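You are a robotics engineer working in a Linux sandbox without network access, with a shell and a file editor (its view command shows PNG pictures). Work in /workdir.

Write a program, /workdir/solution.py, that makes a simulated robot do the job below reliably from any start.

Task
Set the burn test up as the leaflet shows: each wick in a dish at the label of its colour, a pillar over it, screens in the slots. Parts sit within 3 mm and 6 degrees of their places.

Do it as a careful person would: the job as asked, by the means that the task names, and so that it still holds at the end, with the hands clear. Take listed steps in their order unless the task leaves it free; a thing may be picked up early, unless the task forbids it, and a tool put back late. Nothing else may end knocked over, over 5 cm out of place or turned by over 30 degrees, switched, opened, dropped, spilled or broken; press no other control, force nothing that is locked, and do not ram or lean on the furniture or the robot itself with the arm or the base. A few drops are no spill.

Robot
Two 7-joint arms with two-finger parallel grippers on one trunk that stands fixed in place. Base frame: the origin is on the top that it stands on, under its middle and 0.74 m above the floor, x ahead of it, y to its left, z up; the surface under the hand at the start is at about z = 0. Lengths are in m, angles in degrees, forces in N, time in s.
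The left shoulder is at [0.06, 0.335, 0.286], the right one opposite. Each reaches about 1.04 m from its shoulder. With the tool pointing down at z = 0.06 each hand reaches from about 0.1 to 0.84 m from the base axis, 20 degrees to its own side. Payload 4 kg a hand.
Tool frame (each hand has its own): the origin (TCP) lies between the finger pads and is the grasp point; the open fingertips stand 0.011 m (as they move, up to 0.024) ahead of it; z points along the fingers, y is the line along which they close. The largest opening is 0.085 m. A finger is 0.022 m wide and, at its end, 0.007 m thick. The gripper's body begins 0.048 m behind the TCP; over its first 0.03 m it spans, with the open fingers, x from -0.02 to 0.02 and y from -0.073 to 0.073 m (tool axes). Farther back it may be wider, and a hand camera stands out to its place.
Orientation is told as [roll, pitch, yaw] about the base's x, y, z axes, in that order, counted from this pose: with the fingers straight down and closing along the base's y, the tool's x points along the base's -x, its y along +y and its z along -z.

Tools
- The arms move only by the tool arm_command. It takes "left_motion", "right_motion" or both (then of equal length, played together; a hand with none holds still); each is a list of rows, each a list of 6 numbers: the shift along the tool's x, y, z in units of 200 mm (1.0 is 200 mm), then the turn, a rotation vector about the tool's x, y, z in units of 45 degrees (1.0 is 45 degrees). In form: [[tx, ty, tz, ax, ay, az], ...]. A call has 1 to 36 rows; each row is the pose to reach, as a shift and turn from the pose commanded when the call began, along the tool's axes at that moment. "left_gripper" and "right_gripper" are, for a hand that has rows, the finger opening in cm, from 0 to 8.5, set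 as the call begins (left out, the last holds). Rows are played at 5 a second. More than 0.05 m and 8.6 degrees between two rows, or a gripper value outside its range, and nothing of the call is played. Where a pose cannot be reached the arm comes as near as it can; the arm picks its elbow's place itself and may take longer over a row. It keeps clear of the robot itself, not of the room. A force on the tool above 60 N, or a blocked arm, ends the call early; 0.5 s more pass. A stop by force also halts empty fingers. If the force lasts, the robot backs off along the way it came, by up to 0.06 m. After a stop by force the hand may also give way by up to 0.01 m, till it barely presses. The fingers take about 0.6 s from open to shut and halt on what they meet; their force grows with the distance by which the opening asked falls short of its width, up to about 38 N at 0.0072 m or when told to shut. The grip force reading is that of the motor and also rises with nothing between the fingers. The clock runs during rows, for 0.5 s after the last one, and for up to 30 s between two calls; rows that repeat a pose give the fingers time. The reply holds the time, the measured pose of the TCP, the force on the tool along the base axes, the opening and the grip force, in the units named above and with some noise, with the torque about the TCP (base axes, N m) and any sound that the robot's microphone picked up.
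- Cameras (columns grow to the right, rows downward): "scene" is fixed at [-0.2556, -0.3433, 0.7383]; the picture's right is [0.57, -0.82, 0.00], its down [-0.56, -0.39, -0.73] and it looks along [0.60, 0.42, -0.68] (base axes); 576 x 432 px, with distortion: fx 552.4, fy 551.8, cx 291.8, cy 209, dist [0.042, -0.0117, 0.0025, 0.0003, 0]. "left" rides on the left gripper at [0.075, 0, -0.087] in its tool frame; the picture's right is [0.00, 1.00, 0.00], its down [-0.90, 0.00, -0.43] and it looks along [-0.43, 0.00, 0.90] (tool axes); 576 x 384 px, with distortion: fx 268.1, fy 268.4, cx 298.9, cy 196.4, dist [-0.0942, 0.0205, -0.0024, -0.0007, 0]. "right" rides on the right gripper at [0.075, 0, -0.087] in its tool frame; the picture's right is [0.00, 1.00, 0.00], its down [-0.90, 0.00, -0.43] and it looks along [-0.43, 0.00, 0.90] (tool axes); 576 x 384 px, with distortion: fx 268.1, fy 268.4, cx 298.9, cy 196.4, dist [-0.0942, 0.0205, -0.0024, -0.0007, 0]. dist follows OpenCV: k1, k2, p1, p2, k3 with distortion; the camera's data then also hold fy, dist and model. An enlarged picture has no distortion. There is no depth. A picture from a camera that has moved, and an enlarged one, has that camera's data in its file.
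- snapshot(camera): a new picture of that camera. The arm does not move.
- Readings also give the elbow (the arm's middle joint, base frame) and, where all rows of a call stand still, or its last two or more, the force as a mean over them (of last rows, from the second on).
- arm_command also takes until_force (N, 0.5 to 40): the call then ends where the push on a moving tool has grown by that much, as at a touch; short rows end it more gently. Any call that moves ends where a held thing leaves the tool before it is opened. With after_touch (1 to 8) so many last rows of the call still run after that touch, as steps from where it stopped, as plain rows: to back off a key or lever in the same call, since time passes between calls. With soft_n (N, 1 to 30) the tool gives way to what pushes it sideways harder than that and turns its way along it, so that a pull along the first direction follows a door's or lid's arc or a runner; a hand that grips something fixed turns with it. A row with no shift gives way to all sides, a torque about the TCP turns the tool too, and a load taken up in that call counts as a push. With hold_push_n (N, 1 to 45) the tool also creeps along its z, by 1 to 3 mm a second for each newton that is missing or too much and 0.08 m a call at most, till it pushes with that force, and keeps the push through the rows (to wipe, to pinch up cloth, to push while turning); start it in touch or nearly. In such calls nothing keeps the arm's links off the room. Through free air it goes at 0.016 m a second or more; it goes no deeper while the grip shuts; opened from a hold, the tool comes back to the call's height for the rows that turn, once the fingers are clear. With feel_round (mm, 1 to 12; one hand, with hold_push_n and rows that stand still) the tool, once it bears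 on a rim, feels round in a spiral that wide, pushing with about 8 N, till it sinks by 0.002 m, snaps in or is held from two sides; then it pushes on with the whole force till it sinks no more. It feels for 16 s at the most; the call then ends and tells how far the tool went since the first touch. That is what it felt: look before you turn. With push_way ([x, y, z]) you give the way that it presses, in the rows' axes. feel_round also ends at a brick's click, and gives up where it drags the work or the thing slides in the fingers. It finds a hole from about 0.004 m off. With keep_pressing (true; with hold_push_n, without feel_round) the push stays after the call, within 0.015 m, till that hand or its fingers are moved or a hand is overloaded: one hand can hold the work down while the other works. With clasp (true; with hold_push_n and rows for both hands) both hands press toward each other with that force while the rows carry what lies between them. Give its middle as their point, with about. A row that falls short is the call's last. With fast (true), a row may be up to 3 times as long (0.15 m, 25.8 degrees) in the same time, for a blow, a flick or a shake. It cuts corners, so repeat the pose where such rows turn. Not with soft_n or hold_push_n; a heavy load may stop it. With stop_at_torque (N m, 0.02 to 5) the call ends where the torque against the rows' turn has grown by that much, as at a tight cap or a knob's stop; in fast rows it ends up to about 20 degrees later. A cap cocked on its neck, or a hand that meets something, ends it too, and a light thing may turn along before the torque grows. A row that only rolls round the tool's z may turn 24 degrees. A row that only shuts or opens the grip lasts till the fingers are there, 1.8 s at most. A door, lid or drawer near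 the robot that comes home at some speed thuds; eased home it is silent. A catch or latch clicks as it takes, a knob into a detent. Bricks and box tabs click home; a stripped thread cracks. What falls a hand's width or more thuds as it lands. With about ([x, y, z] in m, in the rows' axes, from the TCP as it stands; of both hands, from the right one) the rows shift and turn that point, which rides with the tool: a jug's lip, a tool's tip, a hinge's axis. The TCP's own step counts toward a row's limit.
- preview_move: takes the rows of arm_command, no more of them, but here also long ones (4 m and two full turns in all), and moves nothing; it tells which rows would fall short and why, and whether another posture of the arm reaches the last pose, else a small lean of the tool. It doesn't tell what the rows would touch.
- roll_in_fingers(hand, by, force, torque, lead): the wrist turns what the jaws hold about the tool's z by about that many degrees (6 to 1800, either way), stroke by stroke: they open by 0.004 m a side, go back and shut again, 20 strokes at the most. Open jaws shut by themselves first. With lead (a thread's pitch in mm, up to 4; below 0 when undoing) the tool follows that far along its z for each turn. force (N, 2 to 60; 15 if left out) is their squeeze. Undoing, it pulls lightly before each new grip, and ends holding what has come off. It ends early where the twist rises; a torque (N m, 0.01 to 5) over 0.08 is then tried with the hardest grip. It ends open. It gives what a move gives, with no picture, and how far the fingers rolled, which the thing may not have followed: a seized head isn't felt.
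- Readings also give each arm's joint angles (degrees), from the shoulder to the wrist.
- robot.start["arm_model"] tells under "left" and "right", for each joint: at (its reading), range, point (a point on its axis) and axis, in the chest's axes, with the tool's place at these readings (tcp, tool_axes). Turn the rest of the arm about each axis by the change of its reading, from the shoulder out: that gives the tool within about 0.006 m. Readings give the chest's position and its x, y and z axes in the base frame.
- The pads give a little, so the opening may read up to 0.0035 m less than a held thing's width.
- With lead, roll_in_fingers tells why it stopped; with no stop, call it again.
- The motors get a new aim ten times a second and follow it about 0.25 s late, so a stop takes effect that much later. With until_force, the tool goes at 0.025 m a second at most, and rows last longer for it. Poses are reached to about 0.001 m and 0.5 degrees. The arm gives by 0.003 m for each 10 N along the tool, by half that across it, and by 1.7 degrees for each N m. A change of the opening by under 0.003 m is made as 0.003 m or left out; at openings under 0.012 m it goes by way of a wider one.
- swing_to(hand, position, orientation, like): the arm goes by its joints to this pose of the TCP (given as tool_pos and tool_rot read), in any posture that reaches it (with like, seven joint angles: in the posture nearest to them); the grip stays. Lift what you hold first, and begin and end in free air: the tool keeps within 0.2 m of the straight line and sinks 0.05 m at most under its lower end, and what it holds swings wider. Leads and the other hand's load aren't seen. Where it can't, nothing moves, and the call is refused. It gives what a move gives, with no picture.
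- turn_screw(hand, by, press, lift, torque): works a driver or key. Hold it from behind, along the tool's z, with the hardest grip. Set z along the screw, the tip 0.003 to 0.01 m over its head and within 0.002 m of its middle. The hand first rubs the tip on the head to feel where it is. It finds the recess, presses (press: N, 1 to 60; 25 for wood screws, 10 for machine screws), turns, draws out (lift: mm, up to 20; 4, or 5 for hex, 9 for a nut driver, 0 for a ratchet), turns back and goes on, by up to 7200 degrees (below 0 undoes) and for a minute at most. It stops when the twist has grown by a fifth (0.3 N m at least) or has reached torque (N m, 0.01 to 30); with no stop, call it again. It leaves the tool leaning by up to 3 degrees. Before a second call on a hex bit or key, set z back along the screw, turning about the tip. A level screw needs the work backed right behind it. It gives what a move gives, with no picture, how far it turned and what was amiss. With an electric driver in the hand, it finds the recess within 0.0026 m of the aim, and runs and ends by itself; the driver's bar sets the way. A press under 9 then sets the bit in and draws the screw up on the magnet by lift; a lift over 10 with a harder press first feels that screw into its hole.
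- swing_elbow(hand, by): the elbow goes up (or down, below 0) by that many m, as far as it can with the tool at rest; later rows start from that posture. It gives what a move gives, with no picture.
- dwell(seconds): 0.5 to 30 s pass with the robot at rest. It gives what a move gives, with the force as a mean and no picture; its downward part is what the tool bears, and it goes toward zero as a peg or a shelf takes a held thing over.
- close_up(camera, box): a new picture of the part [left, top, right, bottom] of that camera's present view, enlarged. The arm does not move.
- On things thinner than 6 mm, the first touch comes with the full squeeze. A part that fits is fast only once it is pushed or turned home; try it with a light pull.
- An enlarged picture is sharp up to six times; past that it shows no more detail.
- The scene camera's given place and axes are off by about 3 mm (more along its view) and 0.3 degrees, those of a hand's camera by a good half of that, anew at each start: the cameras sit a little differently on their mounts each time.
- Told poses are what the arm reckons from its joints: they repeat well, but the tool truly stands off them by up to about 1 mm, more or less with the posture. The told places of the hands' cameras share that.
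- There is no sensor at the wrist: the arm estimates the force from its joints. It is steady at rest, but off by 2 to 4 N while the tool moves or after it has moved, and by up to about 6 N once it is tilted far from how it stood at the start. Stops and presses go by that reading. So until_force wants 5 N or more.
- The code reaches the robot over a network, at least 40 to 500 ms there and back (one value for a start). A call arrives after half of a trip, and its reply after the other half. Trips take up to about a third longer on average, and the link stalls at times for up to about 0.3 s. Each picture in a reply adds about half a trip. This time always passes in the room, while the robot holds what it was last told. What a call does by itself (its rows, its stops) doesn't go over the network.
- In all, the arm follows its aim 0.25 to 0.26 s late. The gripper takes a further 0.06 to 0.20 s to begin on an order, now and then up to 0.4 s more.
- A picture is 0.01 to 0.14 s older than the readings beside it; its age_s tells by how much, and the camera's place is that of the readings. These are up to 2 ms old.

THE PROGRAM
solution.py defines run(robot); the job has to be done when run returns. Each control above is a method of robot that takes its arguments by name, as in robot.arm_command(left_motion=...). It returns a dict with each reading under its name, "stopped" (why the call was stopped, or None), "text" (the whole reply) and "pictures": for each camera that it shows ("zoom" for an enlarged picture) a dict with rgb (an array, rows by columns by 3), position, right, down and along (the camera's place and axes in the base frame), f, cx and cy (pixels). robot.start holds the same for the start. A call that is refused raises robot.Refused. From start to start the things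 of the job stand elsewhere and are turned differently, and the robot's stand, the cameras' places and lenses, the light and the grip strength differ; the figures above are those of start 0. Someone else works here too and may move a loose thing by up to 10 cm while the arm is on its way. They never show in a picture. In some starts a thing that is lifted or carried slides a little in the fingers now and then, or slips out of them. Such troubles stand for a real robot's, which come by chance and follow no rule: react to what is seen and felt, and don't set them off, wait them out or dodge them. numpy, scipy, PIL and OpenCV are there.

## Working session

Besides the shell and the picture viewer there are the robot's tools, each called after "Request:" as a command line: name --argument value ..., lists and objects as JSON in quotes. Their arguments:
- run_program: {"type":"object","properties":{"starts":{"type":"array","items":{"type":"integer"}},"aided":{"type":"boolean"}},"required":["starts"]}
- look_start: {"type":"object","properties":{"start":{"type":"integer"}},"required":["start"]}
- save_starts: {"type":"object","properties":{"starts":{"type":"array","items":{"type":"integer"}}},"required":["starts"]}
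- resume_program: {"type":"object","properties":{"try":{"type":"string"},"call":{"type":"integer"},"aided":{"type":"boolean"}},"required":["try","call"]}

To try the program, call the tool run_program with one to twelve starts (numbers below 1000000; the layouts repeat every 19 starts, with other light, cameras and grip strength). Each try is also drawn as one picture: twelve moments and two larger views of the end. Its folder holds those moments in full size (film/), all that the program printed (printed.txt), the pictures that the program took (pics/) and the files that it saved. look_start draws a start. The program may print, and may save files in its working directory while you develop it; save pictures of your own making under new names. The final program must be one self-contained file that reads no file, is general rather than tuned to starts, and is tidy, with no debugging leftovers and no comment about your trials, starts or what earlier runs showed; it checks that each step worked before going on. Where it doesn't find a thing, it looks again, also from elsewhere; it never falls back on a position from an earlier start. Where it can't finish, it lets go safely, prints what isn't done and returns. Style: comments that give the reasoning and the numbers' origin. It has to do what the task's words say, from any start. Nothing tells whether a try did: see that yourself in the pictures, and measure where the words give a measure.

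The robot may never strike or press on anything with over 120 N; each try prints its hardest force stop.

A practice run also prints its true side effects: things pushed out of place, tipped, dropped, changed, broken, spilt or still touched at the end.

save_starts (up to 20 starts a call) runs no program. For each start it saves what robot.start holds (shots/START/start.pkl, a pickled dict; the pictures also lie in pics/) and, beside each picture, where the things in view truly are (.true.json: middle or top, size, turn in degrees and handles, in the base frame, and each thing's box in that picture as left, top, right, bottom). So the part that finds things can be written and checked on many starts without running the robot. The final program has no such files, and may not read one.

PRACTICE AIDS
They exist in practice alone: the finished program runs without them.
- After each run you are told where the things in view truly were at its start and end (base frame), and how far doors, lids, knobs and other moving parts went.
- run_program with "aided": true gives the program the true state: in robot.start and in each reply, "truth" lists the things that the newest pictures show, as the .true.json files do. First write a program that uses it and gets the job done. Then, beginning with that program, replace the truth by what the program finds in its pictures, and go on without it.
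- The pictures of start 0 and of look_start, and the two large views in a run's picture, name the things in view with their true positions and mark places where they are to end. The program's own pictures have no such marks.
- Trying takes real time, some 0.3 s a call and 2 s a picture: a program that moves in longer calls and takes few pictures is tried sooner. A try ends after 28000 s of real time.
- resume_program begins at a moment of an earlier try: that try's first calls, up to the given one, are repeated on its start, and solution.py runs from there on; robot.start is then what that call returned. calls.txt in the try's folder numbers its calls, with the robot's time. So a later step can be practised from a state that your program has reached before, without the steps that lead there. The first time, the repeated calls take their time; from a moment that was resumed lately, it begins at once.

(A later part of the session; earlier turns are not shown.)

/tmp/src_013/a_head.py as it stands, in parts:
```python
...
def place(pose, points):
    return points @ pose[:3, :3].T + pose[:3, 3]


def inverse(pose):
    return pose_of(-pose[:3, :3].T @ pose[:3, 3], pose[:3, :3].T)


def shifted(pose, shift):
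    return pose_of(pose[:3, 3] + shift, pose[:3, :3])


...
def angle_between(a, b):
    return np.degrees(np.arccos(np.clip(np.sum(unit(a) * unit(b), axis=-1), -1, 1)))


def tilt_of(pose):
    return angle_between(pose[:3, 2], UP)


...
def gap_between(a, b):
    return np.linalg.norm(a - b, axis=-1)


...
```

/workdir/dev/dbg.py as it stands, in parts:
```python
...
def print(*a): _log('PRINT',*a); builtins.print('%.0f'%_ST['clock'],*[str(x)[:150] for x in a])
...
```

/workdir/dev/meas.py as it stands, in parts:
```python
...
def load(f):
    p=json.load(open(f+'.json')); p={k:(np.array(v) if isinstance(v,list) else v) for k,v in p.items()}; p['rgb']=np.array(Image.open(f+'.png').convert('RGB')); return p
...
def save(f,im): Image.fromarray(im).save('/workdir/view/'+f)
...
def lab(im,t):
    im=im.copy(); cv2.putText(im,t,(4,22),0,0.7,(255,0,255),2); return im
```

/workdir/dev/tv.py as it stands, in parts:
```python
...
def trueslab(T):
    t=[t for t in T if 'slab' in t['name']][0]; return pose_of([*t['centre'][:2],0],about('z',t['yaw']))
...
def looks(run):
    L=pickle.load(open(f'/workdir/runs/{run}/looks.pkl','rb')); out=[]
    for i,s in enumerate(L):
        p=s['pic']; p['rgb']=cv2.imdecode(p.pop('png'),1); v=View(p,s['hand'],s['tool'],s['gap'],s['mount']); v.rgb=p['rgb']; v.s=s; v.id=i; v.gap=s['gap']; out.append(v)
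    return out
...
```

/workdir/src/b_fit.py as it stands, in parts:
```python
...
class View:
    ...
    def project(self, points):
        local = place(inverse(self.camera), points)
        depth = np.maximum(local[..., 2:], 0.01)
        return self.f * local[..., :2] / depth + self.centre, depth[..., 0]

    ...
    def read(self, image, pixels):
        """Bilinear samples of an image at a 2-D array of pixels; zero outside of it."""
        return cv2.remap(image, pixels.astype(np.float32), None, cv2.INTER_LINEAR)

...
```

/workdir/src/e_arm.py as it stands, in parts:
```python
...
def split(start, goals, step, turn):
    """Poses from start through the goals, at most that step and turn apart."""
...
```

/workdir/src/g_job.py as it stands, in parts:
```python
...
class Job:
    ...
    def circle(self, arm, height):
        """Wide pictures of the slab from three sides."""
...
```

View /workdir/view/a.png

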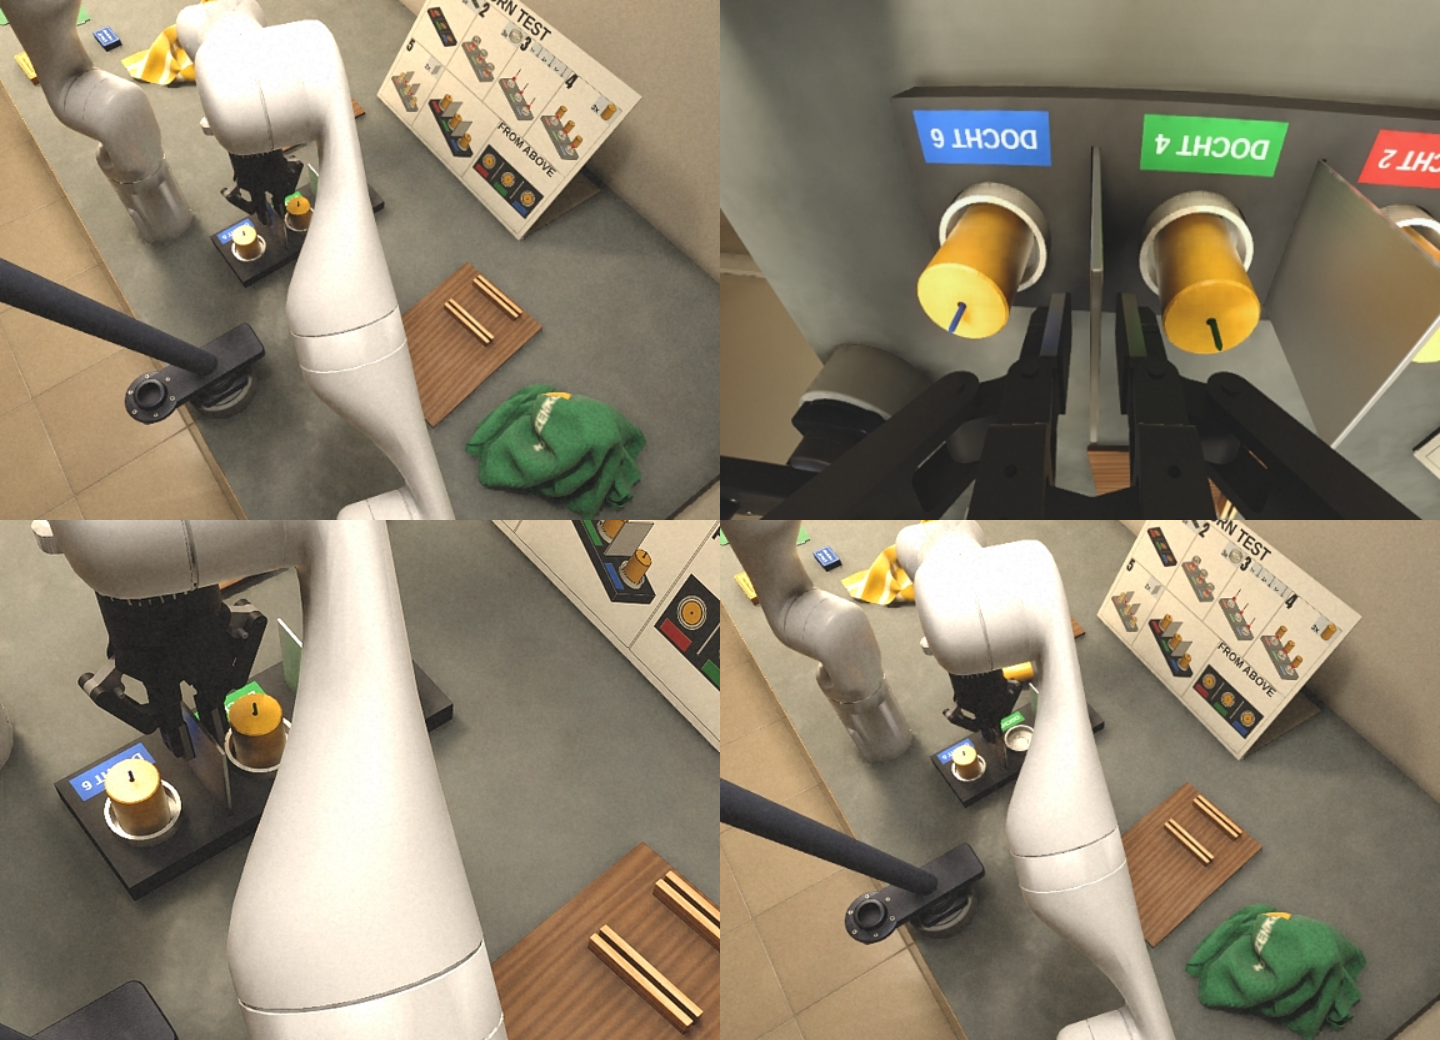

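```bash
cd /workdir; sed -n 172,186p runs/015_start19/log.txt | cut -c1-150; echo; awk '$1>=445 && $1<=458.1' runs/015_start21/log.txt | cut -c1-150; echo; awk '$1>=480 && $1<=492.5' runs/015_start29/log.txt | cut -c1-150; for s in runs/015*; do grep -h -B8 "fit v.* wick" $s/log.txt | grep -B1 "lower" | tr '\n' ' ' | sed 's/--/\n/g' | sed 's/.* e \(\[[^]]*\]\).*F \(\[[^]]*\]\).*\]\(.*\) [0-9. ]* lower/\1 \2 \3/' | tr '\n' '|' ; echo; done
```

```text
 377.5    mv#202 l [429.8 155.9 129.1] e [ 0.5  0.1 -0.5] 0.1deg F [-0.3  0.2  0.8] gap 2.3 q [ 12  34 -19  98  10  59 -16] 
 377.5   fit v58 red wick 0.87 moved [-0.8  0.   0.2] 0.2deg err [ 0.5 -0.4 -0.5] tilt 0.2/1
 377.5   slab v58 0.87 n140 [ 0.2 -0.1 -0.1] 0.04deg
 378.5    mv#204 l [430.1 155.2 108.9] e [ 0.1  0.2 -0.4] 0.4deg F [ 0.5  0.9 -0.3] gap 2.3 q [ 12  36 -18 100  10  56 -17] 
 378.5   fit v59 red wick 0.87 moved [-0.2  0.1 -0.2] 0.3deg err [ 0.1 -0.6 -0.8] tilt 0.4/1
 378.5   slab v59 0.87 n126 [ 0.  -0.  -0.1] 0.08deg
 379.5    mv#206 l [430.  154.7 108.9] e [-0.2 -0.2 -0.5] 0.2deg F [-0.2  0.3  0.4] gap 2.3 q [ 12  36 -18  99  11  57 -17] 
 383.3    mv#207 l [430.4 154.2  90.8] e [ 0.2 -0.7  3.9] 0.0deg F [-0.5 -0.2 -0.1] gap 2.3 q [ 13  38 -18 100  11  54 -17] TOUCH
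 383.3   lower -> 2.4
 385.1    mv#208 l [430.5 154.2  90.8] e [0.1 0.  0. ] 0.1deg F [-0.2 -0.3 -0.6] gap 17.9 q [ 13  38 -18 100  11  54 -17] 
 386.5    mv#209 l [438.3 152.4 140.5] e [-0.4  1.   0.5] 0.1deg F [ 0.5  0.1 -0.6] gap 17.9 q [ 12  34 -18  96  10  62 -16] 
 388.5    mv#210 l [438.3 152.4 140.1] e [-0.4  1.   0.1] 0.1deg F [ 0.2  0.1 -0.6] gap 85.1 q [ 12  34 -18  96  10  62 -16] 
 388.5   slab v60 0.89 n320 [ 0.1  0.1 -0.2] 0.00deg
 388.5   fit v60 red wick 0.76 moved [0.2 0.2 0.1] 2.0deg err [ 2.4 -1.1 -1.1] tilt 2.0/9
 388.5 PLAN green wick left lean 10 tilt 0 cost 0.6 [283.3 425.5  42.8] -> [327.3 161.7  53. ] 

 446.1    mv#219 l [162.2  58.  102.3] e [ 1.8 -0.3 -0.7] 0.4deg F [1.8 1.3 0.5] gap 2.4 q [ 16  50 -16 116 -35  63 -21] 
 446.1   fit v67 red wick 0.66 moved [-0.   0.3 -0.3] 1.6deg err [-0.3 -0.  -1. ] tilt 1.3/0
 446.1   slab v67 0.63 n151 [-0.1 -0.   0.2] 0.04deg
 447.3    mv#221 l [162.2  57.9  83.8] e [ 1.6 -0.2 -0.3] 0.4deg F [2.8 1.2 0.5] gap 2.4 q [ 16  52 -15 116 -35  60 -20] 
 447.3   fit v68 red wick 0.68 moved [ 0.1 -0.  -0.1] 1.1deg err [-0.2 -0.2 -1.1] tilt 1.1/2
 447.3   slab v68 0.56 n141 [-0.4 -0.1  0.3] 0.02deg
 448.4    mv#223 l [162.7  57.9  84. ] e [ 2.4 -0.1  0.2] 0.5deg F [2.9 2.  1.1] gap 2.4 q [ 16  53 -16 116 -35  60 -19] 
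 452.5    mv#224 l [161.7  58.   64.4] e [1.4 0.  3.7] 0.5deg F [2.1 1.2 0.7] gap 2.4 q [ 16  56 -15 116 -35  59 -17] TOUCH
 452.5   lower -> 1.7
 454.2    mv#225 l [162.4  57.5  64.3] e [ 0.7 -0.5 -0.1] 0.4deg F [ 2.   2.1 -0.3] gap 18.1 q [ 16  56 -15 116 -35  59 -18] 
 455.9    mv#226 l [202.7  73.   90.3] e [ 0.6 -0.3  0.8] 0.4deg F [ 1.4  0.6 -1.6] gap 18.1 q [ 13  53 -13 110 -31  67 -20] 
 458.0    mv#227 l [202.7  72.8  90.1] e [ 0.6 -0.5  0.6] 0.4deg F [ 1.3  0.6 -1.5] gap 85.3 q [ 13  53 -13 110 -31  67 -20] 
 458.0   slab v69 0.54 n173 [-0.1  0.1  0.2] 0.06deg
 458.0   fit v69 red wick 0.46 moved [ 0.4  0.8 -1.1] 5.0deg err [ 3.1  0.4 -1.9] tilt 5.0/11
 458.0 PLAN blue wick left lean 0 tilt 0 cost 0.1 [457.4 384.3  42.8] -> [335.8  16.2  53. ] 

 481.1    mv#241 l [357.7 204.3 125.3] e [-1.5 -1.4 -0.4] 0.3deg F [-1.7  3.1  0.5] gap 2.5 q [ 41  47 -12  99  33  84  14] 
 481.1   fit v79 blue wick 0.74 moved [0.3 2.2 0.6] 0.7deg err [-0.3 -0.1 -0. ] tilt 0.8/1
 481.1   slab v79 0.85 n106 [-0.2  0.3 -0.1] 0.04deg
 482.2    mv#243 l [358.1 204.2  84.8] e [-1.  -0.5 -0.7] 0.4deg F [-1.3  2.8  2.8] gap 2.5 q [ 41  51 -12  99  34  80  12] 
 482.2   fit v80 blue wick 0.72 moved [ 0.1  0.5 -0.1] 1.3deg err [-0.2  0.6 -0.7] tilt 1.3/1
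 482.2   slab v80 0.82 n106 [-0.2  0.4 -0. ] 0.02deg
 483.2    mv#245 l [358.6 203.7  85.9] e [-0.4 -0.7 -0.2] 0.3deg F [-1.3  2.9 -0.2] gap 2.5 q [ 40  50 -12 100  34  79  12] 
 487.0    mv#246 l [358.1 204.1  66.9] e [-0.9 -0.3  3.7] 0.4deg F [-0.9  3.2  2.6] gap 2.5 q [ 40  52 -12 100  34  77  11] TOUCH
 487.0   lower -> 1.9
 489.0    mv#247 l [358.1 204.1  66.8] e [ 0.   0.  -0.1] 0.0deg F [-1.   3.1  2.1] gap 18.1 q [ 40  52 -12 100  34  77  11] 
 490.4    mv#248 l [361.3 166.7 100.8] e [-0.5 -0.2  0.7] 0.1deg F [-0.4  5.  -1. ] gap 18.1 q [ 43  51 -13  93  32  85  13] 
 492.4    mv#249 l [361.7 167.  100.4] e [-0.1  0.1  0.3] 0.2deg F [-0.5  2.4 -0.7] gap 85.1 q [ 42  51 -13  93  32  85  13] 
 492.4   slab v81 0.84 n203 [ 0.   0.  -0.1] 0.02deg
 492.4   fit v81 blue wick 0.55 moved [ 1.3 -0.3  0.7] 4.9deg err [ 0.6 -2.5 -0.5] tilt 4.9/10
 492.4 PLAN blue wick right lean 0 tilt 5 cost 0.1 [358.6 225.5  53.5] -> [357.3 225.9  53. ] 
[0.3 0.4 0.8] [-0.3  0.8  3. ]    219.2  -> -0.7 |[ 0.2 -0.6  2.7] [ 0.7 -0.4 -0.5]  TOUCH  253.5  -> 0.5 |[-0.   0.9  1.4] [-0.8  0.1  6.6]    352.5  -> -0.1 |[ 0.2 -0.7  3.9] [-0.5 -0.2 -0.1]  TOUCH  383.3  -> 2.4 |[-0.2  0.   1.6] [-1.   1.5  6.2]    408.5  -> -0.4 |[-0.3  0.5  2.5] [0.1 0.2 0.9]  TOUCH  673.2  -> 0.9 
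[ 0.5 -0.2  1.5] [1.  0.4 1.7]    364.2  -> -0.6 |[-1.8  0.1  0.6] [-0.5 -0.2  2.9]    404.7  -> -0.2 |[0.7 0.5 2.1] [-0.5  2.1  3.3]    451.0  -> 0.2 |[-1.   0.1  2.2] [-1.   0.1  3.7]    483.7  -> 0.2 |[-0.5  0.   1.8] [-0.3  0.4 -0.1]  TOUCH  513.3  -> -0.6 
[1.4 0.  3.7] [2.1 1.2 0.7]  TOUCH  452.5  -> 1.7 |[0.3 0.1 1.8] [0.4 1.  6.5]    572.9  -> -0.2 |[0.4 0.1 2.4] [-0.8  1.1  3.7]    607.4  -> -0.4 |[-0.1 -0.6  0.9] [1.4 0.5 5.1]    639.9  -> -0.4 
[0.3 0.  1.5] [0.1 0.1 7.3]    305.2  -> -0.8 |[-0.1 -0.2  0.7] [1.1 2.2 4.4]    335.5  -> -1.3 |[ 0.  -0.1  1.8] [ 1.  -0.5  7.4]    565.7  -> -0.2 |[0.4 0.  2.4] [-3.4  1.3  1.2]    611.4  -> -0.9 
[ 0.2 -0.4  0.9] [-0.5 -2.   2.7]    489.5  -> -1.1 |[0.  0.2 1. ] [ 0.1 -1.1  1.5]    522.1  -> -0.6 |[0.2 0.  1. ] [ 0.5 -1.5  3.6]    554.4  -> -0.6 
[0.2 0.1 2. ] [-1.6  0.9  4.3]    318.4  -> -0.1 |[-0.4 -0.2  1.6] [-1.6  2.7  3.4]    348.3  -> -0.3 |[-0.6 -0.2  2.3] [-1.2  0.7  5.3]    378.9  -> 0.4 
[-0.  -0.   3.1] [2.  1.4 0.8]  TOUCH  221.7  -> 0.5 |[ 0.  -0.1  1.9] [-1.2  1.6  4.9]    320.5  -> -0.6 |[0.6 0.1 3. ] [ 1.6 -0.4  5.4]    442.3  -> 0.4 |[0.1 0.1 1.5] [ 1.1 -1.9  2.7]    464.3  -> 0.4 |[ 0.2 -0.3  1.3] [-0.6  0.5  3.7]    583.2  -> -0.6 
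[-0.   0.   1.8] [ 0.  -0.5  1.5]  TOUCH  219.6  -> 0.1 |[-0.5 -0.3  1.7] [-0.7  0.2  3. ]    247.2  -> -0.3 |[ 0.1 -0.1  1.5] [ 1.5 -1.   1.6]    279.0  -> -0.4 
[-0.  -0.4 -0.2] [1.  2.6 0.6]    231.4  -> -1.6 |[0.3 0.2 1. ] [0.5 2.6 2.8]    261.6  -> -1.3 |[0.  0.  0.5] [0.5 2.8 4. ]    294.8  -> -1.2 
[-0.9 -0.3  3.7] [-0.9  3.2  2.6]  TOUCH  487.0  -> 1.9 |[0.1 0.8 3.5] [-0.9  0.1  3.3]  TOUCH  517.5  -> 0.8 |[-0.4  1.   1.2] [-0.2  0.9  0.8]  TOUCH  548.4  -> 0.0 |[ 1.2 -1.   3.4] [0.2 1.2 3. ]  TOUCH  697.4  -> 1.7 
```

```bash
cd /workdir; cat > /tmp/a.py <<'E'
exec(open('/workdir/dev/tv.py').read())
import re
np.set_printoptions(precision=1,suppress=True,linewidth=200)
offs=[]
for run in sorted(glob.glob('/workdir/runs/01[45]_*')):
    L=pickle.load(open(run+'/looks.pkl','rb')); lines=open(run+'/log.txt').read().split('\n')
    S=trueslab(L[0]['truth']) if any('slab' in t['name'] for t in L[0]['truth']) else trueslab([t for s in L for t in s['truth']])
    for i,l in enumerate(lines):
        m=re.search(r'fit v(\d+) screen (\S+) moved \[(.*?)\]',l)
        if m and 'slab v' in lines[i-1] and 'gap 8' in lines[i-2] and 'lower' in lines[i-5]:
            s=L[int(m[1])]; P=s['fits'][-1][3]; T=s['tool']
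            t=min([t for t in s['truth'] if 'draught' in t['name']],key=lambda t:gap_between(np.array(t['centre']),place(P,UP*.0475)))
            loc=place(inverse(S),np.array(t['centre']))*1000; loc-=[np.sign(loc[0])*50,4,56.5]
            F=np.array([float(v) for v in re.search(r'F \[(.*?)\]',lines[i-6])[1].split()]); F0=np.array([float(v) for v in re.search(r'F \[(.*?)\]',lines[i-3])[1].split()])
            print(run[-8:],m[1],'lower',lines[i-5].split()[-1],'dF',S[:3,:3].T@(F-F0),'roll %.1f'%np.degrees(T[2,1]*np.sign(T[:3,1]@S[:3,0])),'lean %.0f'%angle_between(T[:3,2],-UP),'true',loc,t['tilt'],'fit',S[:3,:3].T@np.array([float(v) for v in m[3].split()]))
            if t['tilt']==4: offs.append(abs(loc[0]))
print(np.mean(offs),np.std(offs),len(offs))
E
python3 /tmp/a.py
```

```text
_start18 62 lower -0.8 dF [1.2 0.1 5.3] roll -0.3 lean 0 true [-1.   1.   0.5] 0 fit [-0.7  2.6  0.1]
_start18 66 lower -0.8 dF [-0.8  1.3  3.8] roll -0.3 lean 10 true [ 1.9  0.2 -0.5] 4 fit [ 1.8  0.  -0.4]
_start18 70 lower -0.7 dF [-0.4  1.8  4.6] roll -0.2 lean 13 true [0.4 0.8 0.5] 1 fit [ 0.4 -0.1 -0.3]
_start18 81 lower -0.8 dF [-0.   1.4  3.1] roll -0.2 lean 10 true [-1.1 -0.7  0.5] 0 fit [-0.4 -0.1 -0.9]
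4_start7 57 lower -0.8 dF [ 1.4 -1.2  4.4] roll -0.3 lean 0 true [-0.   0.7  0.5] 0 fit [ 0.  -1.3 -0.4]
4_start7 63 lower -0.6 dF [-0.3  1.1  3.4] roll 0.1 lean 0 true [-2.6 -0.5 -0.5] 4 fit [-2.1 -0.3 -0.9]
4_start7 67 lower -0.7 dF [-0.7  1.8  3.2] roll -0.1 lean 10 true [-2.6 -0.5 -0.5] 4 fit [-2.3 -0.2 -0.9]
4_start7 71 lower -0.2 dF [0.1 2.  5. ] roll 0.1 lean 10 true [ 0.6 -0.5  0.5] 2 fit [ 1.2 -0.2 -0.8]
_start19 114 lower -0.8 dF [ 0.3 -0.4  5.6] roll -0.5 lean 1 true [ 2.9 -0.2 -0.5] 4 fit [ 2.4 -0.1 -0.8]
_start19 118 lower -1.0 dF [-0.4  1.4  3.6] roll -0.2 lean 0 true [ 0.8 -0.6  0.5] 0 fit [ 0.1  1.2 -1.6]
_start19 122 lower -0.5 dF [0.4 2.  2.8] roll -0.2 lean 9 true [ 0.9 -0.3  0.5] 0 fit [ 0.5  0.  -1. ]
_start20 79 lower -0.5 dF [-1.3  0.8  4.9] roll 0.1 lean 0 true [0.6 0.6 0.5] 0 fit [ 0.3 -1.6 -2.2]
_start20 83 lower -0.8 dF [-0.7 -1.8  5.6] roll 0.3 lean 0 true [-0.2  0.5  0.5] 0 fit [ 0.  -2.  -2.2]
_start20 87 lower -2.1 dF [-2.1 -1.1  2.2] roll 0.3 lean 2 true [0.6 0.6 0.5] 0 fit [ 0.1 -1.5 -2.1]
_start20 93 lower -0.6 dF [0.3 1.1 1.9] roll 0.2 lean 9 true [-2.2  0.3 -0.5] 4 fit [-2.3 -0.5 -1. ]
_start20 101 lower -2.6 dF [ 0.8 -0.8  2.2] roll 0.0 lean 3 true [-0.4  0.5  0.5] 0 fit [-0.1 -2.1 -2. ]
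_start20 105 lower -2.2 dF [-1.5 -2.8  0.5] roll 0.6 lean 2 true [0.6 0.6 0.5] 1 fit [ 1.4 -1.7 -0.1]
_start20 109 lower -0.7 dF [ 0.9 -1.4  5.3] roll 0.3 lean 2 true [ 2.6  0.7 -0.5] 4 fit [ 2.   0.4 -0.9]
_start20 115 lower -0.1 dF [-0.2  1.  -0.3] roll 0.1 lean 19 true [0.7 1.6 0.5] 1 fit [ 0.8  0.2 -0.5]
_start21 117 lower -1.4 dF [-1.4  0.7  3.7] roll 0.4 lean 1 true [ 2.1  0.1 -0.5] 4 fit [ 2.3  0.4 -1. ]
_start21 121 lower 3.7 dF [1.4 2.2 0.9] roll 0.2 lean 1 true [ 2.8 -1.2 -0.5] 4 fit [ 2.1  0.2 -0.8]
_start21 125 lower -1.6 dF [-1.6 -1.7  2.4] roll -0.1 lean 8 true [-2.3 -1.  -0.5] 4 fit [-2.2 -0.5 -0.6]
_start21 129 lower 0.1 dF [-0.3 -0.2  2.7] roll -0.0 lean 10 true [-1.9 -0.6 -0.5] 4 fit [-2.4 -0.3 -0.7]
_start21 141 lower -0.1 dF [-0.6 -0.4  2.6] roll 0.2 lean 22 true [-2.3 -1.  -0.5] 4 fit [-2.4 -0.   0.3]
_start21 161 lower -0.6 dF [-0.   1.4  4.9] roll 0.3 lean 10 true [ 1.3 -1.1  0.5] 2 fit [ 1.1  1.3 -1.1]
_start21 165 lower 0.7 dF [-1.1  1.7 -1.2] roll 0.2 lean 6 true [-1.9 -0.6 -0.5] 4 fit [-2.1  0.4 -0.9]
_start22 107 lower -0.9 dF [ 1.4 -1.2  6.3] roll 0.2 lean 0 true [ 1.5  0.7 -0.5] 4 fit [ 2.   0.3 -1.1]
_start22 111 lower -0.9 dF [ 1.1 -1.1  3.9] roll 0.0 lean 0 true [ 1.8 -0.1 -0.5] 4 fit [ 2.1 -0.1 -0.9]
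_start22 115 lower -1.0 dF [0.4 0.5 5.4] roll 0.6 lean 10 true [-2.3 -0.5 -0.5] 4 fit [-2.3 -0.2 -0.9]
_start22 119 lower -1.1 dF [-1.2 -0.7  1.6] roll 0.2 lean 9 true [-2.3 -0.5 -0.5] 4 fit [-2.3 -0.4 -0.9]
_start22 123 lower -1.0 dF [-0.3 -0.4  3.9] roll -0.3 lean 9 true [-2.3 -0.5 -0.5] 4 fit [-2.3 -0.3 -0.8]
_start22 127 lower -0.9 dF [-0.   1.3  4.6] roll 0.1 lean 10 true [-0.4  0.2  0.5] 0 fit [ 0.  -0.1 -0.9]
_start22 131 lower -1.2 dF [-0.5  1.5  4.4] roll 0.0 lean 10 true [ 0.9 -0.6  0.5] 1 fit [ 1.3  0.5 -0.6]
_start22 135 lower -1.0 dF [ 1.6 -1.3  5. ] roll 0.2 lean 1 true [0.5 0.3 0.5] 1 fit [0.7 0.2 0. ]
_start23 89 lower -0.9 dF [0.6 1.8 3.7] roll 0.1 lean 0 true [ 1.9 -0.7 -0.5] 4 fit [ 2.1 -0.5 -0.9]
_start23 95 lower 4.9 dF [0.4 0.4 3.6] roll -0.2 lean 11 true [ 1.7 -0.  -0.5] 4 fit [ 2.5 -0.1 -0.5]
_start23 99 lower -0.4 dF [1.  2.4 5.3] roll 0.1 lean 9 true [-2.8 -0.6 -0.5] 4 fit [-2.1 -0.2 -0.5]
_start23 119 lower 4.2 dF [ 1.7 -2.5  3.6] roll 0.0 lean 14 true [-2.5  0.3 -0.5] 4 fit [-2.2 -0.1 -0.5]
_start23 123 lower -0.3 dF [ 0.1 -0.8  7. ] roll 0.2 lean 9 true [-0.6 -0.3  0.5] 0 fit [0.1 2.3 0.3]
_start23 127 lower -0.5 dF [ 0.2 -0.3  3.1] roll -0.1 lean 1 true [-2.8 -0.6 -0.5] 4 fit [-2.  -0.6 -1. ]
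_start23 131 lower 0.2 dF [0.8 2.  7.2] roll -0.1 lean 13 true [-0.6 -0.3  0.5] 0 fit [ 0.3 -0.  -0.6]
_start23 135 lower -0.0 dF [0.6 0.8 4.6] roll 0.2 lean 14 true [ 0.6 -1.3  0.5] 1 fit [ 1.3 -0.3 -0.6]
_start24 73 lower -1.1 dF [-0.4  0.6  1.4] roll -0.1 lean 0 true [-1.6 -0.3 -0.5] 4 fit [-2.1  0.1 -0.7]
_start24 77 lower 2.9 dF [ 0.3  2.  -0.4] roll 0.0 lean 10 true [ 3.   0.2 -0.5] 4 fit [ 2.2 -0.1 -0.7]
_start24 81 lower -2.3 dF [-0.3 -1.3  1.6] roll -0.2 lean 11 true [-1.6 -0.3 -0.5] 4 fit [-2.3  0.1 -0.7]
_start24 85 lower 0.6 dF [-0.7  1.3  5.1] roll -0.1 lean 11 true [ 0.3 -0.7  0.5] 0 fit [-0.3  0.9 -1.3]
_start24 89 lower -0.5 dF [-0.  -0.8  2.6] roll -0.2 lean 15 true [ 1.3 -0.9  0.5] 2 fit [ 1.4  0.3 -0.8]
_start24 93 lower 0.1 dF [-0.4  2.8  5.7] roll 0.2 lean 13 true [ 0.9 -0.4  0.5] 0 fit [ 0.3  1.  -1.4]
_start24 97 lower -0.8 dF [0.8 0.1 3.8] roll -0.2 lean 4 true [-0.1 -0.2  0.5] 0 fit [-0.4  1.7  0.1]
_start24 104 lower 0.6 dF [0.6 1.2 1.1] roll 0.2 lean 12 true [-2.1  0.1 -0.5] 4 fit [-2.3 -0.1 -0.6]
_start24 108 lower -0.8 dF [1.3 0.4 2.3] roll -0.1 lean 10 true [-0.1 -0.2  0.5] 0 fit [-0.1  2.3  0.4]
_start24 112 lower -1.4 dF [-0.7  1.3  2.4] roll -0.0 lean 2 true [-2.3 -0.9 -0.5] 4 fit [-2.3 -0.1 -0.6]
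_start24 116 lower 0.4 dF [1.3 0.5 6.4] roll -0.2 lean 13 true [ 3.   0.2 -0.5] 4 fit [ 2.2  0.  -0.7]
_start24 120 lower -1.9 dF [0.3 0.9 0.6] roll -0.0 lean 12 true [-1.1 -0.1  0.5] 1 fit [-1.4  0.9 -0.7]
_start25 112 lower -0.5 dF [-1.4  3.4  5. ] roll 0.1 lean 0 true [ 1.8 -0.6  0.5] 1 fit [ 1.2 -0.2  0.6]
_start25 132 lower 1.3 dF [-0.8 -1.   0.4] roll 0.1 lean 0 true [-1.8  0.2 -0.5] 4 fit [-1.9 -0.1 -0.9]
_start25 136 lower -1.6 dF [-1.8  1.   3.5] roll -0.1 lean 1 true [-2.3 -1.2 -0.5] 4 fit [-2.1  0.2 -0.8]
_start27 57 lower -0.7 dF [0.1 1.3 3.5] roll -0.2 lean 0 true [-0.1 -0.1  0.5] 0 fit [-0.3  1.5 -1.8]
_start27 61 lower -0.9 dF [-0.   1.2  3.2] roll 0.1 lean 0 true [-0.1 -0.9  0.5] 0 fit [-0.3  1.3 -2.1]
_start27 65 lower -1.7 dF [0.4 2.6 3. ] roll 0.2 lean 2 true [-1.1  0.1  0.5] 1 fit [-0.9  0.3 -0.3]
_start27 69 lower -1.1 dF [0.8 2.2 5.6] roll -0.1 lean 1 true [ 2.9 -0.1 -0.5] 4 fit [ 2.3 -0.5 -1.1]
_start27 73 lower -2.0 dF [3.5 2.4 1.5] roll 0.2 lean 13 true [ 2.9 -0.1 -0.5] 4 fit [ 2.4 -0.1 -0.9]
_start27 77 lower -2.1 dF [0.4 2.4 2.4] roll 0.3 lean 13 true [-0.1 -0.1  0.5] 0 fit [-0.2  0.3 -0.9]
_start28 89 lower -1.1 dF [-0.2  0.5  1.8] roll -0.2 lean 0 true [-2.9  1.2 -0.5] 4 fit [-2.2 -0.1 -0.7]
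_start28 121 lower -1.2 dF [ 0.2 -0.2  4.9] roll 0.1 lean 0 true [-2.9 -0.1 -0.5] 4 fit [-2.1 -0.3 -0.9]
_start28 125 lower -1.0 dF [ 1.1 -0.9  1.7] roll 0.1 lean 10 true [-1.9  0.9  0.5] 2 fit [-1.6  1.9 -1. ]
_start28 129 lower -0.1 dF [-0.5 -0.4  4.2] roll -0.1 lean 15 true [ 0.1 -0.1  0.5] 0 fit [ 0.3  0.2 -0.8]
_start28 133 lower -0.4 dF [0.6 1.7 4.6] roll -0.1 lean 11 true [-2.9  0.2 -0.5] 4 fit [-2.3 -0.3 -0.9]
_start28 137 lower -0.2 dF [ 0.1 -0.8  3.9] roll 0.3 lean 13 true [-2.9  0.2 -0.5] 4 fit [-2.2  0.  -0.6]
_start28 141 lower -0.2 dF [ 1.2 -0.5  5.5] roll -0.1 lean 13 true [1.1 1.1 0.5] 2 fit [ 1.3  0.1 -0.7]
_start29 124 lower -1.0 dF [ 1.1 -1.1  1.4] roll 0.1 lean 0 true [-0.8 -0.4  0.5] 1 fit [-0.8 -0.1 -0.4]
_start29 128 lower -0.4 dF [-1.   3.1  5.1] roll -0.2 lean 10 true [-0.5  0.3  0.5] 0 fit [-0.6 -0.2 -1.1]
2.359587063291277 0.4686442410617219 36
```

```bash
cd /workdir; cat > /tmp/a.py <<'E'
exec(open('/workdir/dev/tv.py').read())
import re
np.set_printoptions(precision=1,suppress=True,linewidth=200)
for run in sorted(glob.glob('/workdir/runs/01[45]_*')):
    L=pickle.load(open(run+'/looks.pkl','rb')); lines=open(run+'/log.txt').read().split('\n'); prev=None
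    for i,l in enumerate(lines):
        if 'PLAN' in l: prev=None
        m=re.search(r'fit v(\d+) (.*?) ([01]\.\d\d) moved \[(.*?)\] (\S+)deg err \[(.*?)\] tilt (\S+)',l)
        if not m: continue
        s=L[int(m[1])]
        if s['gap']>0.07: e0=np.array([float(v) for v in m[6].split()]); prev='fresh'; continue
        kind,col,P0,P1,sp,a=s['fits'][-1]; T=s['tool']
        true=place(P1,UP*HEIGHT[kind]/2)-np.array([float(v) for v in m[6].split()])/1000
        loc=place(inverse(T),true)*1000
        ref=place(inverse(T)@P0,UP*HEIGHT[kind]/2)*1000 if isinstance(prev,str) else prev
        if ref is not None and np.abs(loc-ref).max()>2.6 and not (isinstance(prev,str) and np.abs(e0).max()>2): print(run[-8:],m[1],m[2],m[3],'first' if isinstance(prev,str) else 'later','slide',loc-ref,'tilt',m[7],'was %.0f'%tilt_of(P0),'err',m[6],'gap %.1f'%(s['gap']*1000))
        prev=loc
E
python3 /tmp/a.py; awk '$1>=863 && $1<=886' runs/015_start25/log.txt | cut -c1-150;  awk '$1>=640 && $1<=690' runs/015_start28/log.txt | cut -c1-150
```

```text
4_start7 43 pillar 0.88 first slide [-0.5  1.   5.6] tilt 0.2/0 was 0 err  0.6  0.9 -0.1 gap 37.6
_start23 91 screen 0.71 first slide [0.9 0.7 4.2] tilt 1.3/0 was 0 err -0.5  0.3  4.3 gap 2.9
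_start23 118 screen 0.64 later slide [2.1 0.2 4.6] tilt 10.2/12 was 12 err -0.7 -0.1  3.1 gap 2.9
_start25 138 screen 0.53 first slide [-3.6  0.2 29.8] tilt 0.5/11 was 0 err  0.4  0.8 30.5 gap 2.9
_start28 92 screen 0.77 later slide [2.5 0.4 5.6] tilt 8.9/8 was 12 err -0.6  2.7  8.6 gap 2.9
 863.8    mv#469 r [289.8 231.6 145.6] e [ 0.4 -0.6  0.4] 0.1deg F [ 1.6 -0.7 -0.9] gap 85.3 q [67 49 -1 61  1 71 -1] 
 863.8   slab v136 0.58 n303 [-0.2 -0.   0.1] 0.07deg
 863.8   fit v136 screen 0.62 moved [-1.9  1.  -0.8] 3.1deg err [ 0.6  0.8 -0.1] tilt 3.1/4 yaw 67.3/-113.0
 863.8 PLAN screen right lean 0 tilt 3 cost 1.3 [286.6 232.8  55.9] -> [288.  232.1  56.5] 
 865.0    mv#471 r [289.9 231.6 160.3] e [ 0.5 -0.6  0.3] 0.2deg F [ 1.7 -2.7 -1.5] gap 85.3 q [67 48 -1 60  1 73 -1] 
 866.0    swing#472 r [281.7 233.7 160. ] dq 1
 866.8    mv#473 r [281.4 233.1 148. ] e [-0.3 -0.6  0.7] 0.1deg F [-0.4  1.4  0.1] gap 85.3 q [70 47  0 64  3 68 -4] 
 866.8   fit v137 screen 0.69 moved [-0.8 -1.8 -1.8] 1.5deg err [-0.3 -1.  -1.9] tilt 3.5/4 yaw 66.9/-113.0
 868.3    mv#475 r [280.8 233.8 145.4] e [-0.4 -0.5 -0. ] 0.3deg F [ 0.1  0.1 -1.1] gap 18.4 q [70 49  1 62  3 70 -4] 
 871.0    mv#476 r [284.1 232.3  95.3] e [ 0.4 -0.2 -0.2] 0.2deg F [ 1.3 -2.1  0.6] gap 18.4 q [70 52  0 65  3 64 -4] 
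 872.8    mv#477 r [283.8 232.4  95.4] e [ 0.1 -0.1 -0.1] 0.3deg F [ 1.2 -2.7  0.2] gap 2.9 q [70 52  0 65  3 64 -4] 
 874.0    mv#478 r [287.8 232.4 134.8] e [-0.2  0.3  0.8] 0.2deg F [ 0.2 -1.1  2.5] gap 2.9 q [67 49 -2 63  1 68 -1] 
 874.0   fit v138 screen 0.53 moved [-0.9 -2.7  0.7] 0.4deg err [ 0.4  0.8 30.5] tilt 0.5/11 yaw -113.1/-113.0
 874.0   slab v138 0.56 n291 [-0.  -0.2  0. ] 0.05deg
 875.4    mv#480 r [296.6 249.6 138.7] e [ 0.7  1.7 15.7] 0.5deg F [-1.3 -4.7 20. ] gap 2.9 q [67 63 -1 34  1 94 -1] it fell short
 877.8    mv#481 r [284.8 235.  124.2] e [-0.3  0.2  9.6] 0.9deg F [ 0.2  0.4 -0.9] gap 2.9 q [70 49  0 65  4 66 -4] TOUCH
 880.1    mv#482 r [284.4 235.5 119.1] e [-0.4  0.5 26.5] 0.2deg F [ 2.3  1.2 -0.9] gap 2.9 q [70 50  0 65  4 65 -4] TOUCH
 880.1   lower -> 24.5
 881.7    mv#483 r [284.4 235.4 119.1] e [ 0.  -0.1  0. ] 0.1deg F [ 2.3  1.  -0.8] gap 18.0 q [70 50  0 65  4 65 -4] 
 883.1    mv#484 r [282.3 235.6 168.5] e [ 0.6 -0.5 -0.5] 0.1deg F [ 0.5  0.2 -2.1] gap 18.0 q [70 47  0 61  4 72 -4] 
 885.2    mv#485 r [282.3 235.7 168.6] e [ 0.6 -0.4 -0.4] 0.1deg F [ 0.5  0.2 -1.8] gap 85.3 q [70 47  0 61  4 72 -4] 
 885.2 PRINT Trouble: the right arm was stopped: it fell short
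 886.0    mv#486 l [329.7 520.  359.9] e [-0.3  0.  -0.1] 0.2deg F [-0.1  0.   0.3] gap 85.3 q [-24   2  13  95   0  83  36] 
 641.6    swing#314 r [ 357.4 -126.5  160. ] dq 3
 642.6    mv#315 r [ 357.4 -127.1  148.1] e [-0.  -0.6  0.5] 0.4deg F [0.5 2.  0.3] gap 85.1 q [ 33  19  -3 118   4  42  59] 
 642.6   fit v90 screen 0.79 moved [-0.7 -0.1 -1.3] 0.6deg err [-0.6 -0.7 -2.2] tilt 2.1/2 yaw 97.7/-82.0
 644.6    mv#317 r [ 357.4 -127.8  146.8] e [ 0.4 -0.3  0.5] 0.2deg F [ 0.8  0.7 -0.3] gap 18.2 q [ 32  19  -3 118   3  41  60] 
 647.6    mv#318 r [ 359.1 -127.6   96.3] e [ 0.2 -0.5 -0. ] 0.2deg F [-0.2  2.2  1.3] gap 18.2 q [ 34  25  -1 122   3  32  60] 
 649.5    mv#319 r [ 359.6 -127.4   96.7] e [ 0.7 -0.3  0.4] 0.3deg F [1.1 2.5 1.7] gap 2.9 q [ 34  25  -1 122   3  31  60] 
 655.6    mv#320 r [294.9 183.9 193.7] e [-0.6 -0.1 -0.3] 0.2deg F [-1.4  1.2 -0.6] gap 2.9 q [63 40 -4 70  3 70 24] 
 655.6   fit v91 screen 0.79 moved [ 0.1  1.4 -1. ] 1.1deg err [-0.2  0.5  4.6] tilt 1.0/0 yaw -88.6/-89.0
 655.6   slab v91 0.75 n308 [-0.2  0.1  0.1] 0.01deg
 657.5    mv#322 r [295.5 197.5 126.2] e [ 0.2 -0.2  0.2] 0.1deg F [ 0.7  3.8 -0.4] gap 2.9 q [67 53 -2 57  6 80 21] 
 657.5   fit v92 screen 0.77 moved [ 0.   2.7 -1.8] 3.2deg err [-0.6  2.7  8.6] tilt 8.9/8 yaw -88.6/-89.0
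 657.5   slab v92 0.72 n249 [ 0.1 -0.2  0.1] 0.04deg
 659.0    mv#324 r [296. 197. 128.] e [ 0.4 -0.2  0.5] 0.2deg F [ 0.5  1.8 -1.2] gap 2.9 q [68 56 -1 52  6 86 21] 
 661.5    mv#325 r [296.3 197.3 116.8] e [0.7 0.1 0.7] 0.2deg F [-0.5  1.3 -1.2] gap 2.9 q [68 56 -1 53  6 84 21] 
 661.5   lower -> -1.7
 665.8    mv#326 r [296.6 182.7 109.8] e [0.6 1.4 2.3] 0.4deg F [-0.2  5.5  3.9] gap 2.9 q [64 46 -3 74  3 62 24] 
 667.8    mv#327 r [296.5 183.2 109.3] e [ 0.5  1.9 13.1] 0.3deg F [0.  6.1 0.9] gap 2.9 q [64 46 -3 74  3 62 24] TOUCH
 667.8   lower -> 8.8
 669.0    mv#328 r [296.4 181.5 132.3] e [-0.1 -1.7 -0.2] 0.3deg F [-0.4  2.3  0.1] gap 2.9 q [64 45 -3 73  3 65 24] 
 669.0   fit v93 screen 0.79 moved [-0.   0.1  0.6] 0.3deg err [-0.6  2.5  9. ] tilt 0.4/1 yaw -88.6/-89.0
 669.0   slab v93 0.73 n251 [-0.2 -0.   0. ] 0.02deg
 670.6    mv#330 r [295.4 195.1 127.5] e [-0.6 -1.8  0.6] 0.2deg F [ 1.3  0.9 -0.6] gap 2.9 q [69 55  0 53  6 85 21] 
 670.6   fit v94 screen 0.76 moved [0.  0.  0.1] 0.0deg err [-0.8  4.1  8.8] tilt 12.2/11 yaw -88.7/-89.0
 670.6   slab v94 0.73 n252 [-0.2 -0.3  0.2] 0.04deg
 672.1    mv#332 r [295.5 195.  127.5] e [-0.4 -1.7  0.6] 0.1deg F [ 1.2  0.7 -0.2] gap 2.9 q [68 55  0 53  6 85 21] 
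 674.5    mv#333 r [295.6 195.  115.9] e [-0.3 -1.7  0.5] 0.2deg F [-0.6  2.2  0. ] gap 2.9 q [68 56  0 54  6 83 21] 
 674.5   lower -> -2.0
 678.2    mv#334 r [295.8 190.1 118.6] e [-0.5  9.2 11.8] 3.6deg F [0.  3.5 0.8] gap 2.9 q [66 48 -2 68  5 69 22] TOUCH
 679.2    mv#335 r [296.  190.6 131.6] e [ 0.2  0.5 -0.3] 0.1deg F [-1.7  3.3  1.1] gap 2.9 q [66 48 -2 67  5 70 22] 
 679.2   fit v95 screen 0.73 moved [ 0.  -2.3  0.2] 3.8deg err [-0.3  2.   9.2] tilt 7.3/7 yaw -88.5/-89.0
 679.2   slab v95 0.73 n248 [-0.4 -0.2  0.2] 0.03deg
 680.6    mv#337 r [293.7 196.3 128.9] e [-0.9  0.1  2.1] 0.2deg F [-0.4  0.9  4.3] gap 2.9 q [67 52 -2 59  5 78 22] 
 680.6   fit v96 screen 0.79 moved [-0.1 -0.4 -1.4] 0.3deg err [-0.4  2.1  7.1] tilt 11.6/11 yaw -88.4/-88.0
 680.6   slab v96 0.70 n250 [ 0.  -0.4  0.2] 0.04deg
 682.2    mv#339 r [293.9 197.7 129.1] e [-1.   1.1  1. ] 0.3deg F [-0.5  2.   3. ] gap 2.9 q [68 53 -2 58  5 80 22] 
 684.1    mv#340 r [294.9 197.5 129. ] e [-0.   0.9 12.8] 0.4deg F [0.3 2.5 1.7] gap 2.9 q [67 53 -2 58  5 80 22] TOUCH
 684.1   lower -> 9.8
 685.1    mv#341 r [295.  197.5 133. ] e [ 0.1  0.  -0.1] 0.1deg F [ 2.2  2.4 -0.1] gap 2.9 q [67 52 -2 57  5 80 22] 
 685.1   fit v97 screen 0.81 moved [-0.  -0.3 -0.6] 0.1deg err [-0.7  2.4  6.4] tilt 12.0/11 yaw -88.3/-88.0
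 685.1   slab v97 0.71 n256 [-0.4 -0.2  0.2] 0.02deg
 686.7    mv#343 r [295.  197.1 129. ] e [-0.1 -0.   0.3] 0.5deg F [-0.3  2.5 -0.6] gap 2.9 q [68 52 -1 58  6 79 21] 
 686.7   fit v98 screen 0.83 moved [ 0.1 -0.2 -0.6] 0.1deg err [0.1 1.7 5.6] tilt 11.8/11 yaw -88.5/-89.0
 686.7   slab v98 0.74 n247 [ 0.  -0.5  0.1] 0.04deg
 688.2    mv#345 r [294.9 197.1 129.4] e [-0.6 -0.1  0.2] 0.5deg F [ 0.2  2.5 -0.2] gap 2.9 q [68 52 -1 58  6 79 21] 
```

```bash
cd /workdir; cat > /tmp/a.py <<'E'
exec(open('/workdir/dev/tv.py').read())
ims=[]
for r,ids in (('015_start28',(91,92,87)),('015_start25',(138,)),('015_start23',(91,118)),('015_start19',(112,113))):
    V=looks(r)
    for i in ids:
        v=V[i]; P=v.s['fits'][-1][3]
        t=min([t for t in v.s['truth'] if 'draught' in t['name']],key=lambda t:gap_between(np.array(t['centre']),place(P,UP*.0475)))
        Q=shifted(P,np.array(t['centre'])-place(P,UP*.0475))
        im=cv2.resize(v.rgb,None,fx=1.5,fy=1.5,interpolation=cv2.INTER_CUBIC)
        for pose,c,dx in ((P,(255,0,255),-18),(Q,(0,255,0),18)):
            for p in v.project(place(pose,np.array([[-.04,0,0],[-.04,0,.095],[.04,0,.095]])))[0]: cv2.circle(im,(int(p[0]*1.5+dx),int(p[1]*1.5)),3,c,-1)
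        u=int(v.project(place(P,np.array([-.04,0,.095])))[0][0]*1.5)
        ims.append(lab(np.ascontiguousarray((255*(im[:,u-100:u+100]/255)**0.6).astype(np.uint8)),r[-2:]+'/%d'%i)); print(v.rgb.shape,v.f)
save('a.png',np.hstack([cv2.resize(i,(200,ims[0].shape[0])) for i in ims]))
E
python3 /tmp/a.py
```

```text
(384, 576, 3) 332.1
(384, 576, 3) 337.8
(384, 576, 3) 329.4
(384, 576, 3) 315.2
(384, 576, 3) 308.5
(384, 576, 3) 304.8
(384, 576, 3) 329.5
(384, 576, 3) 331.2
```

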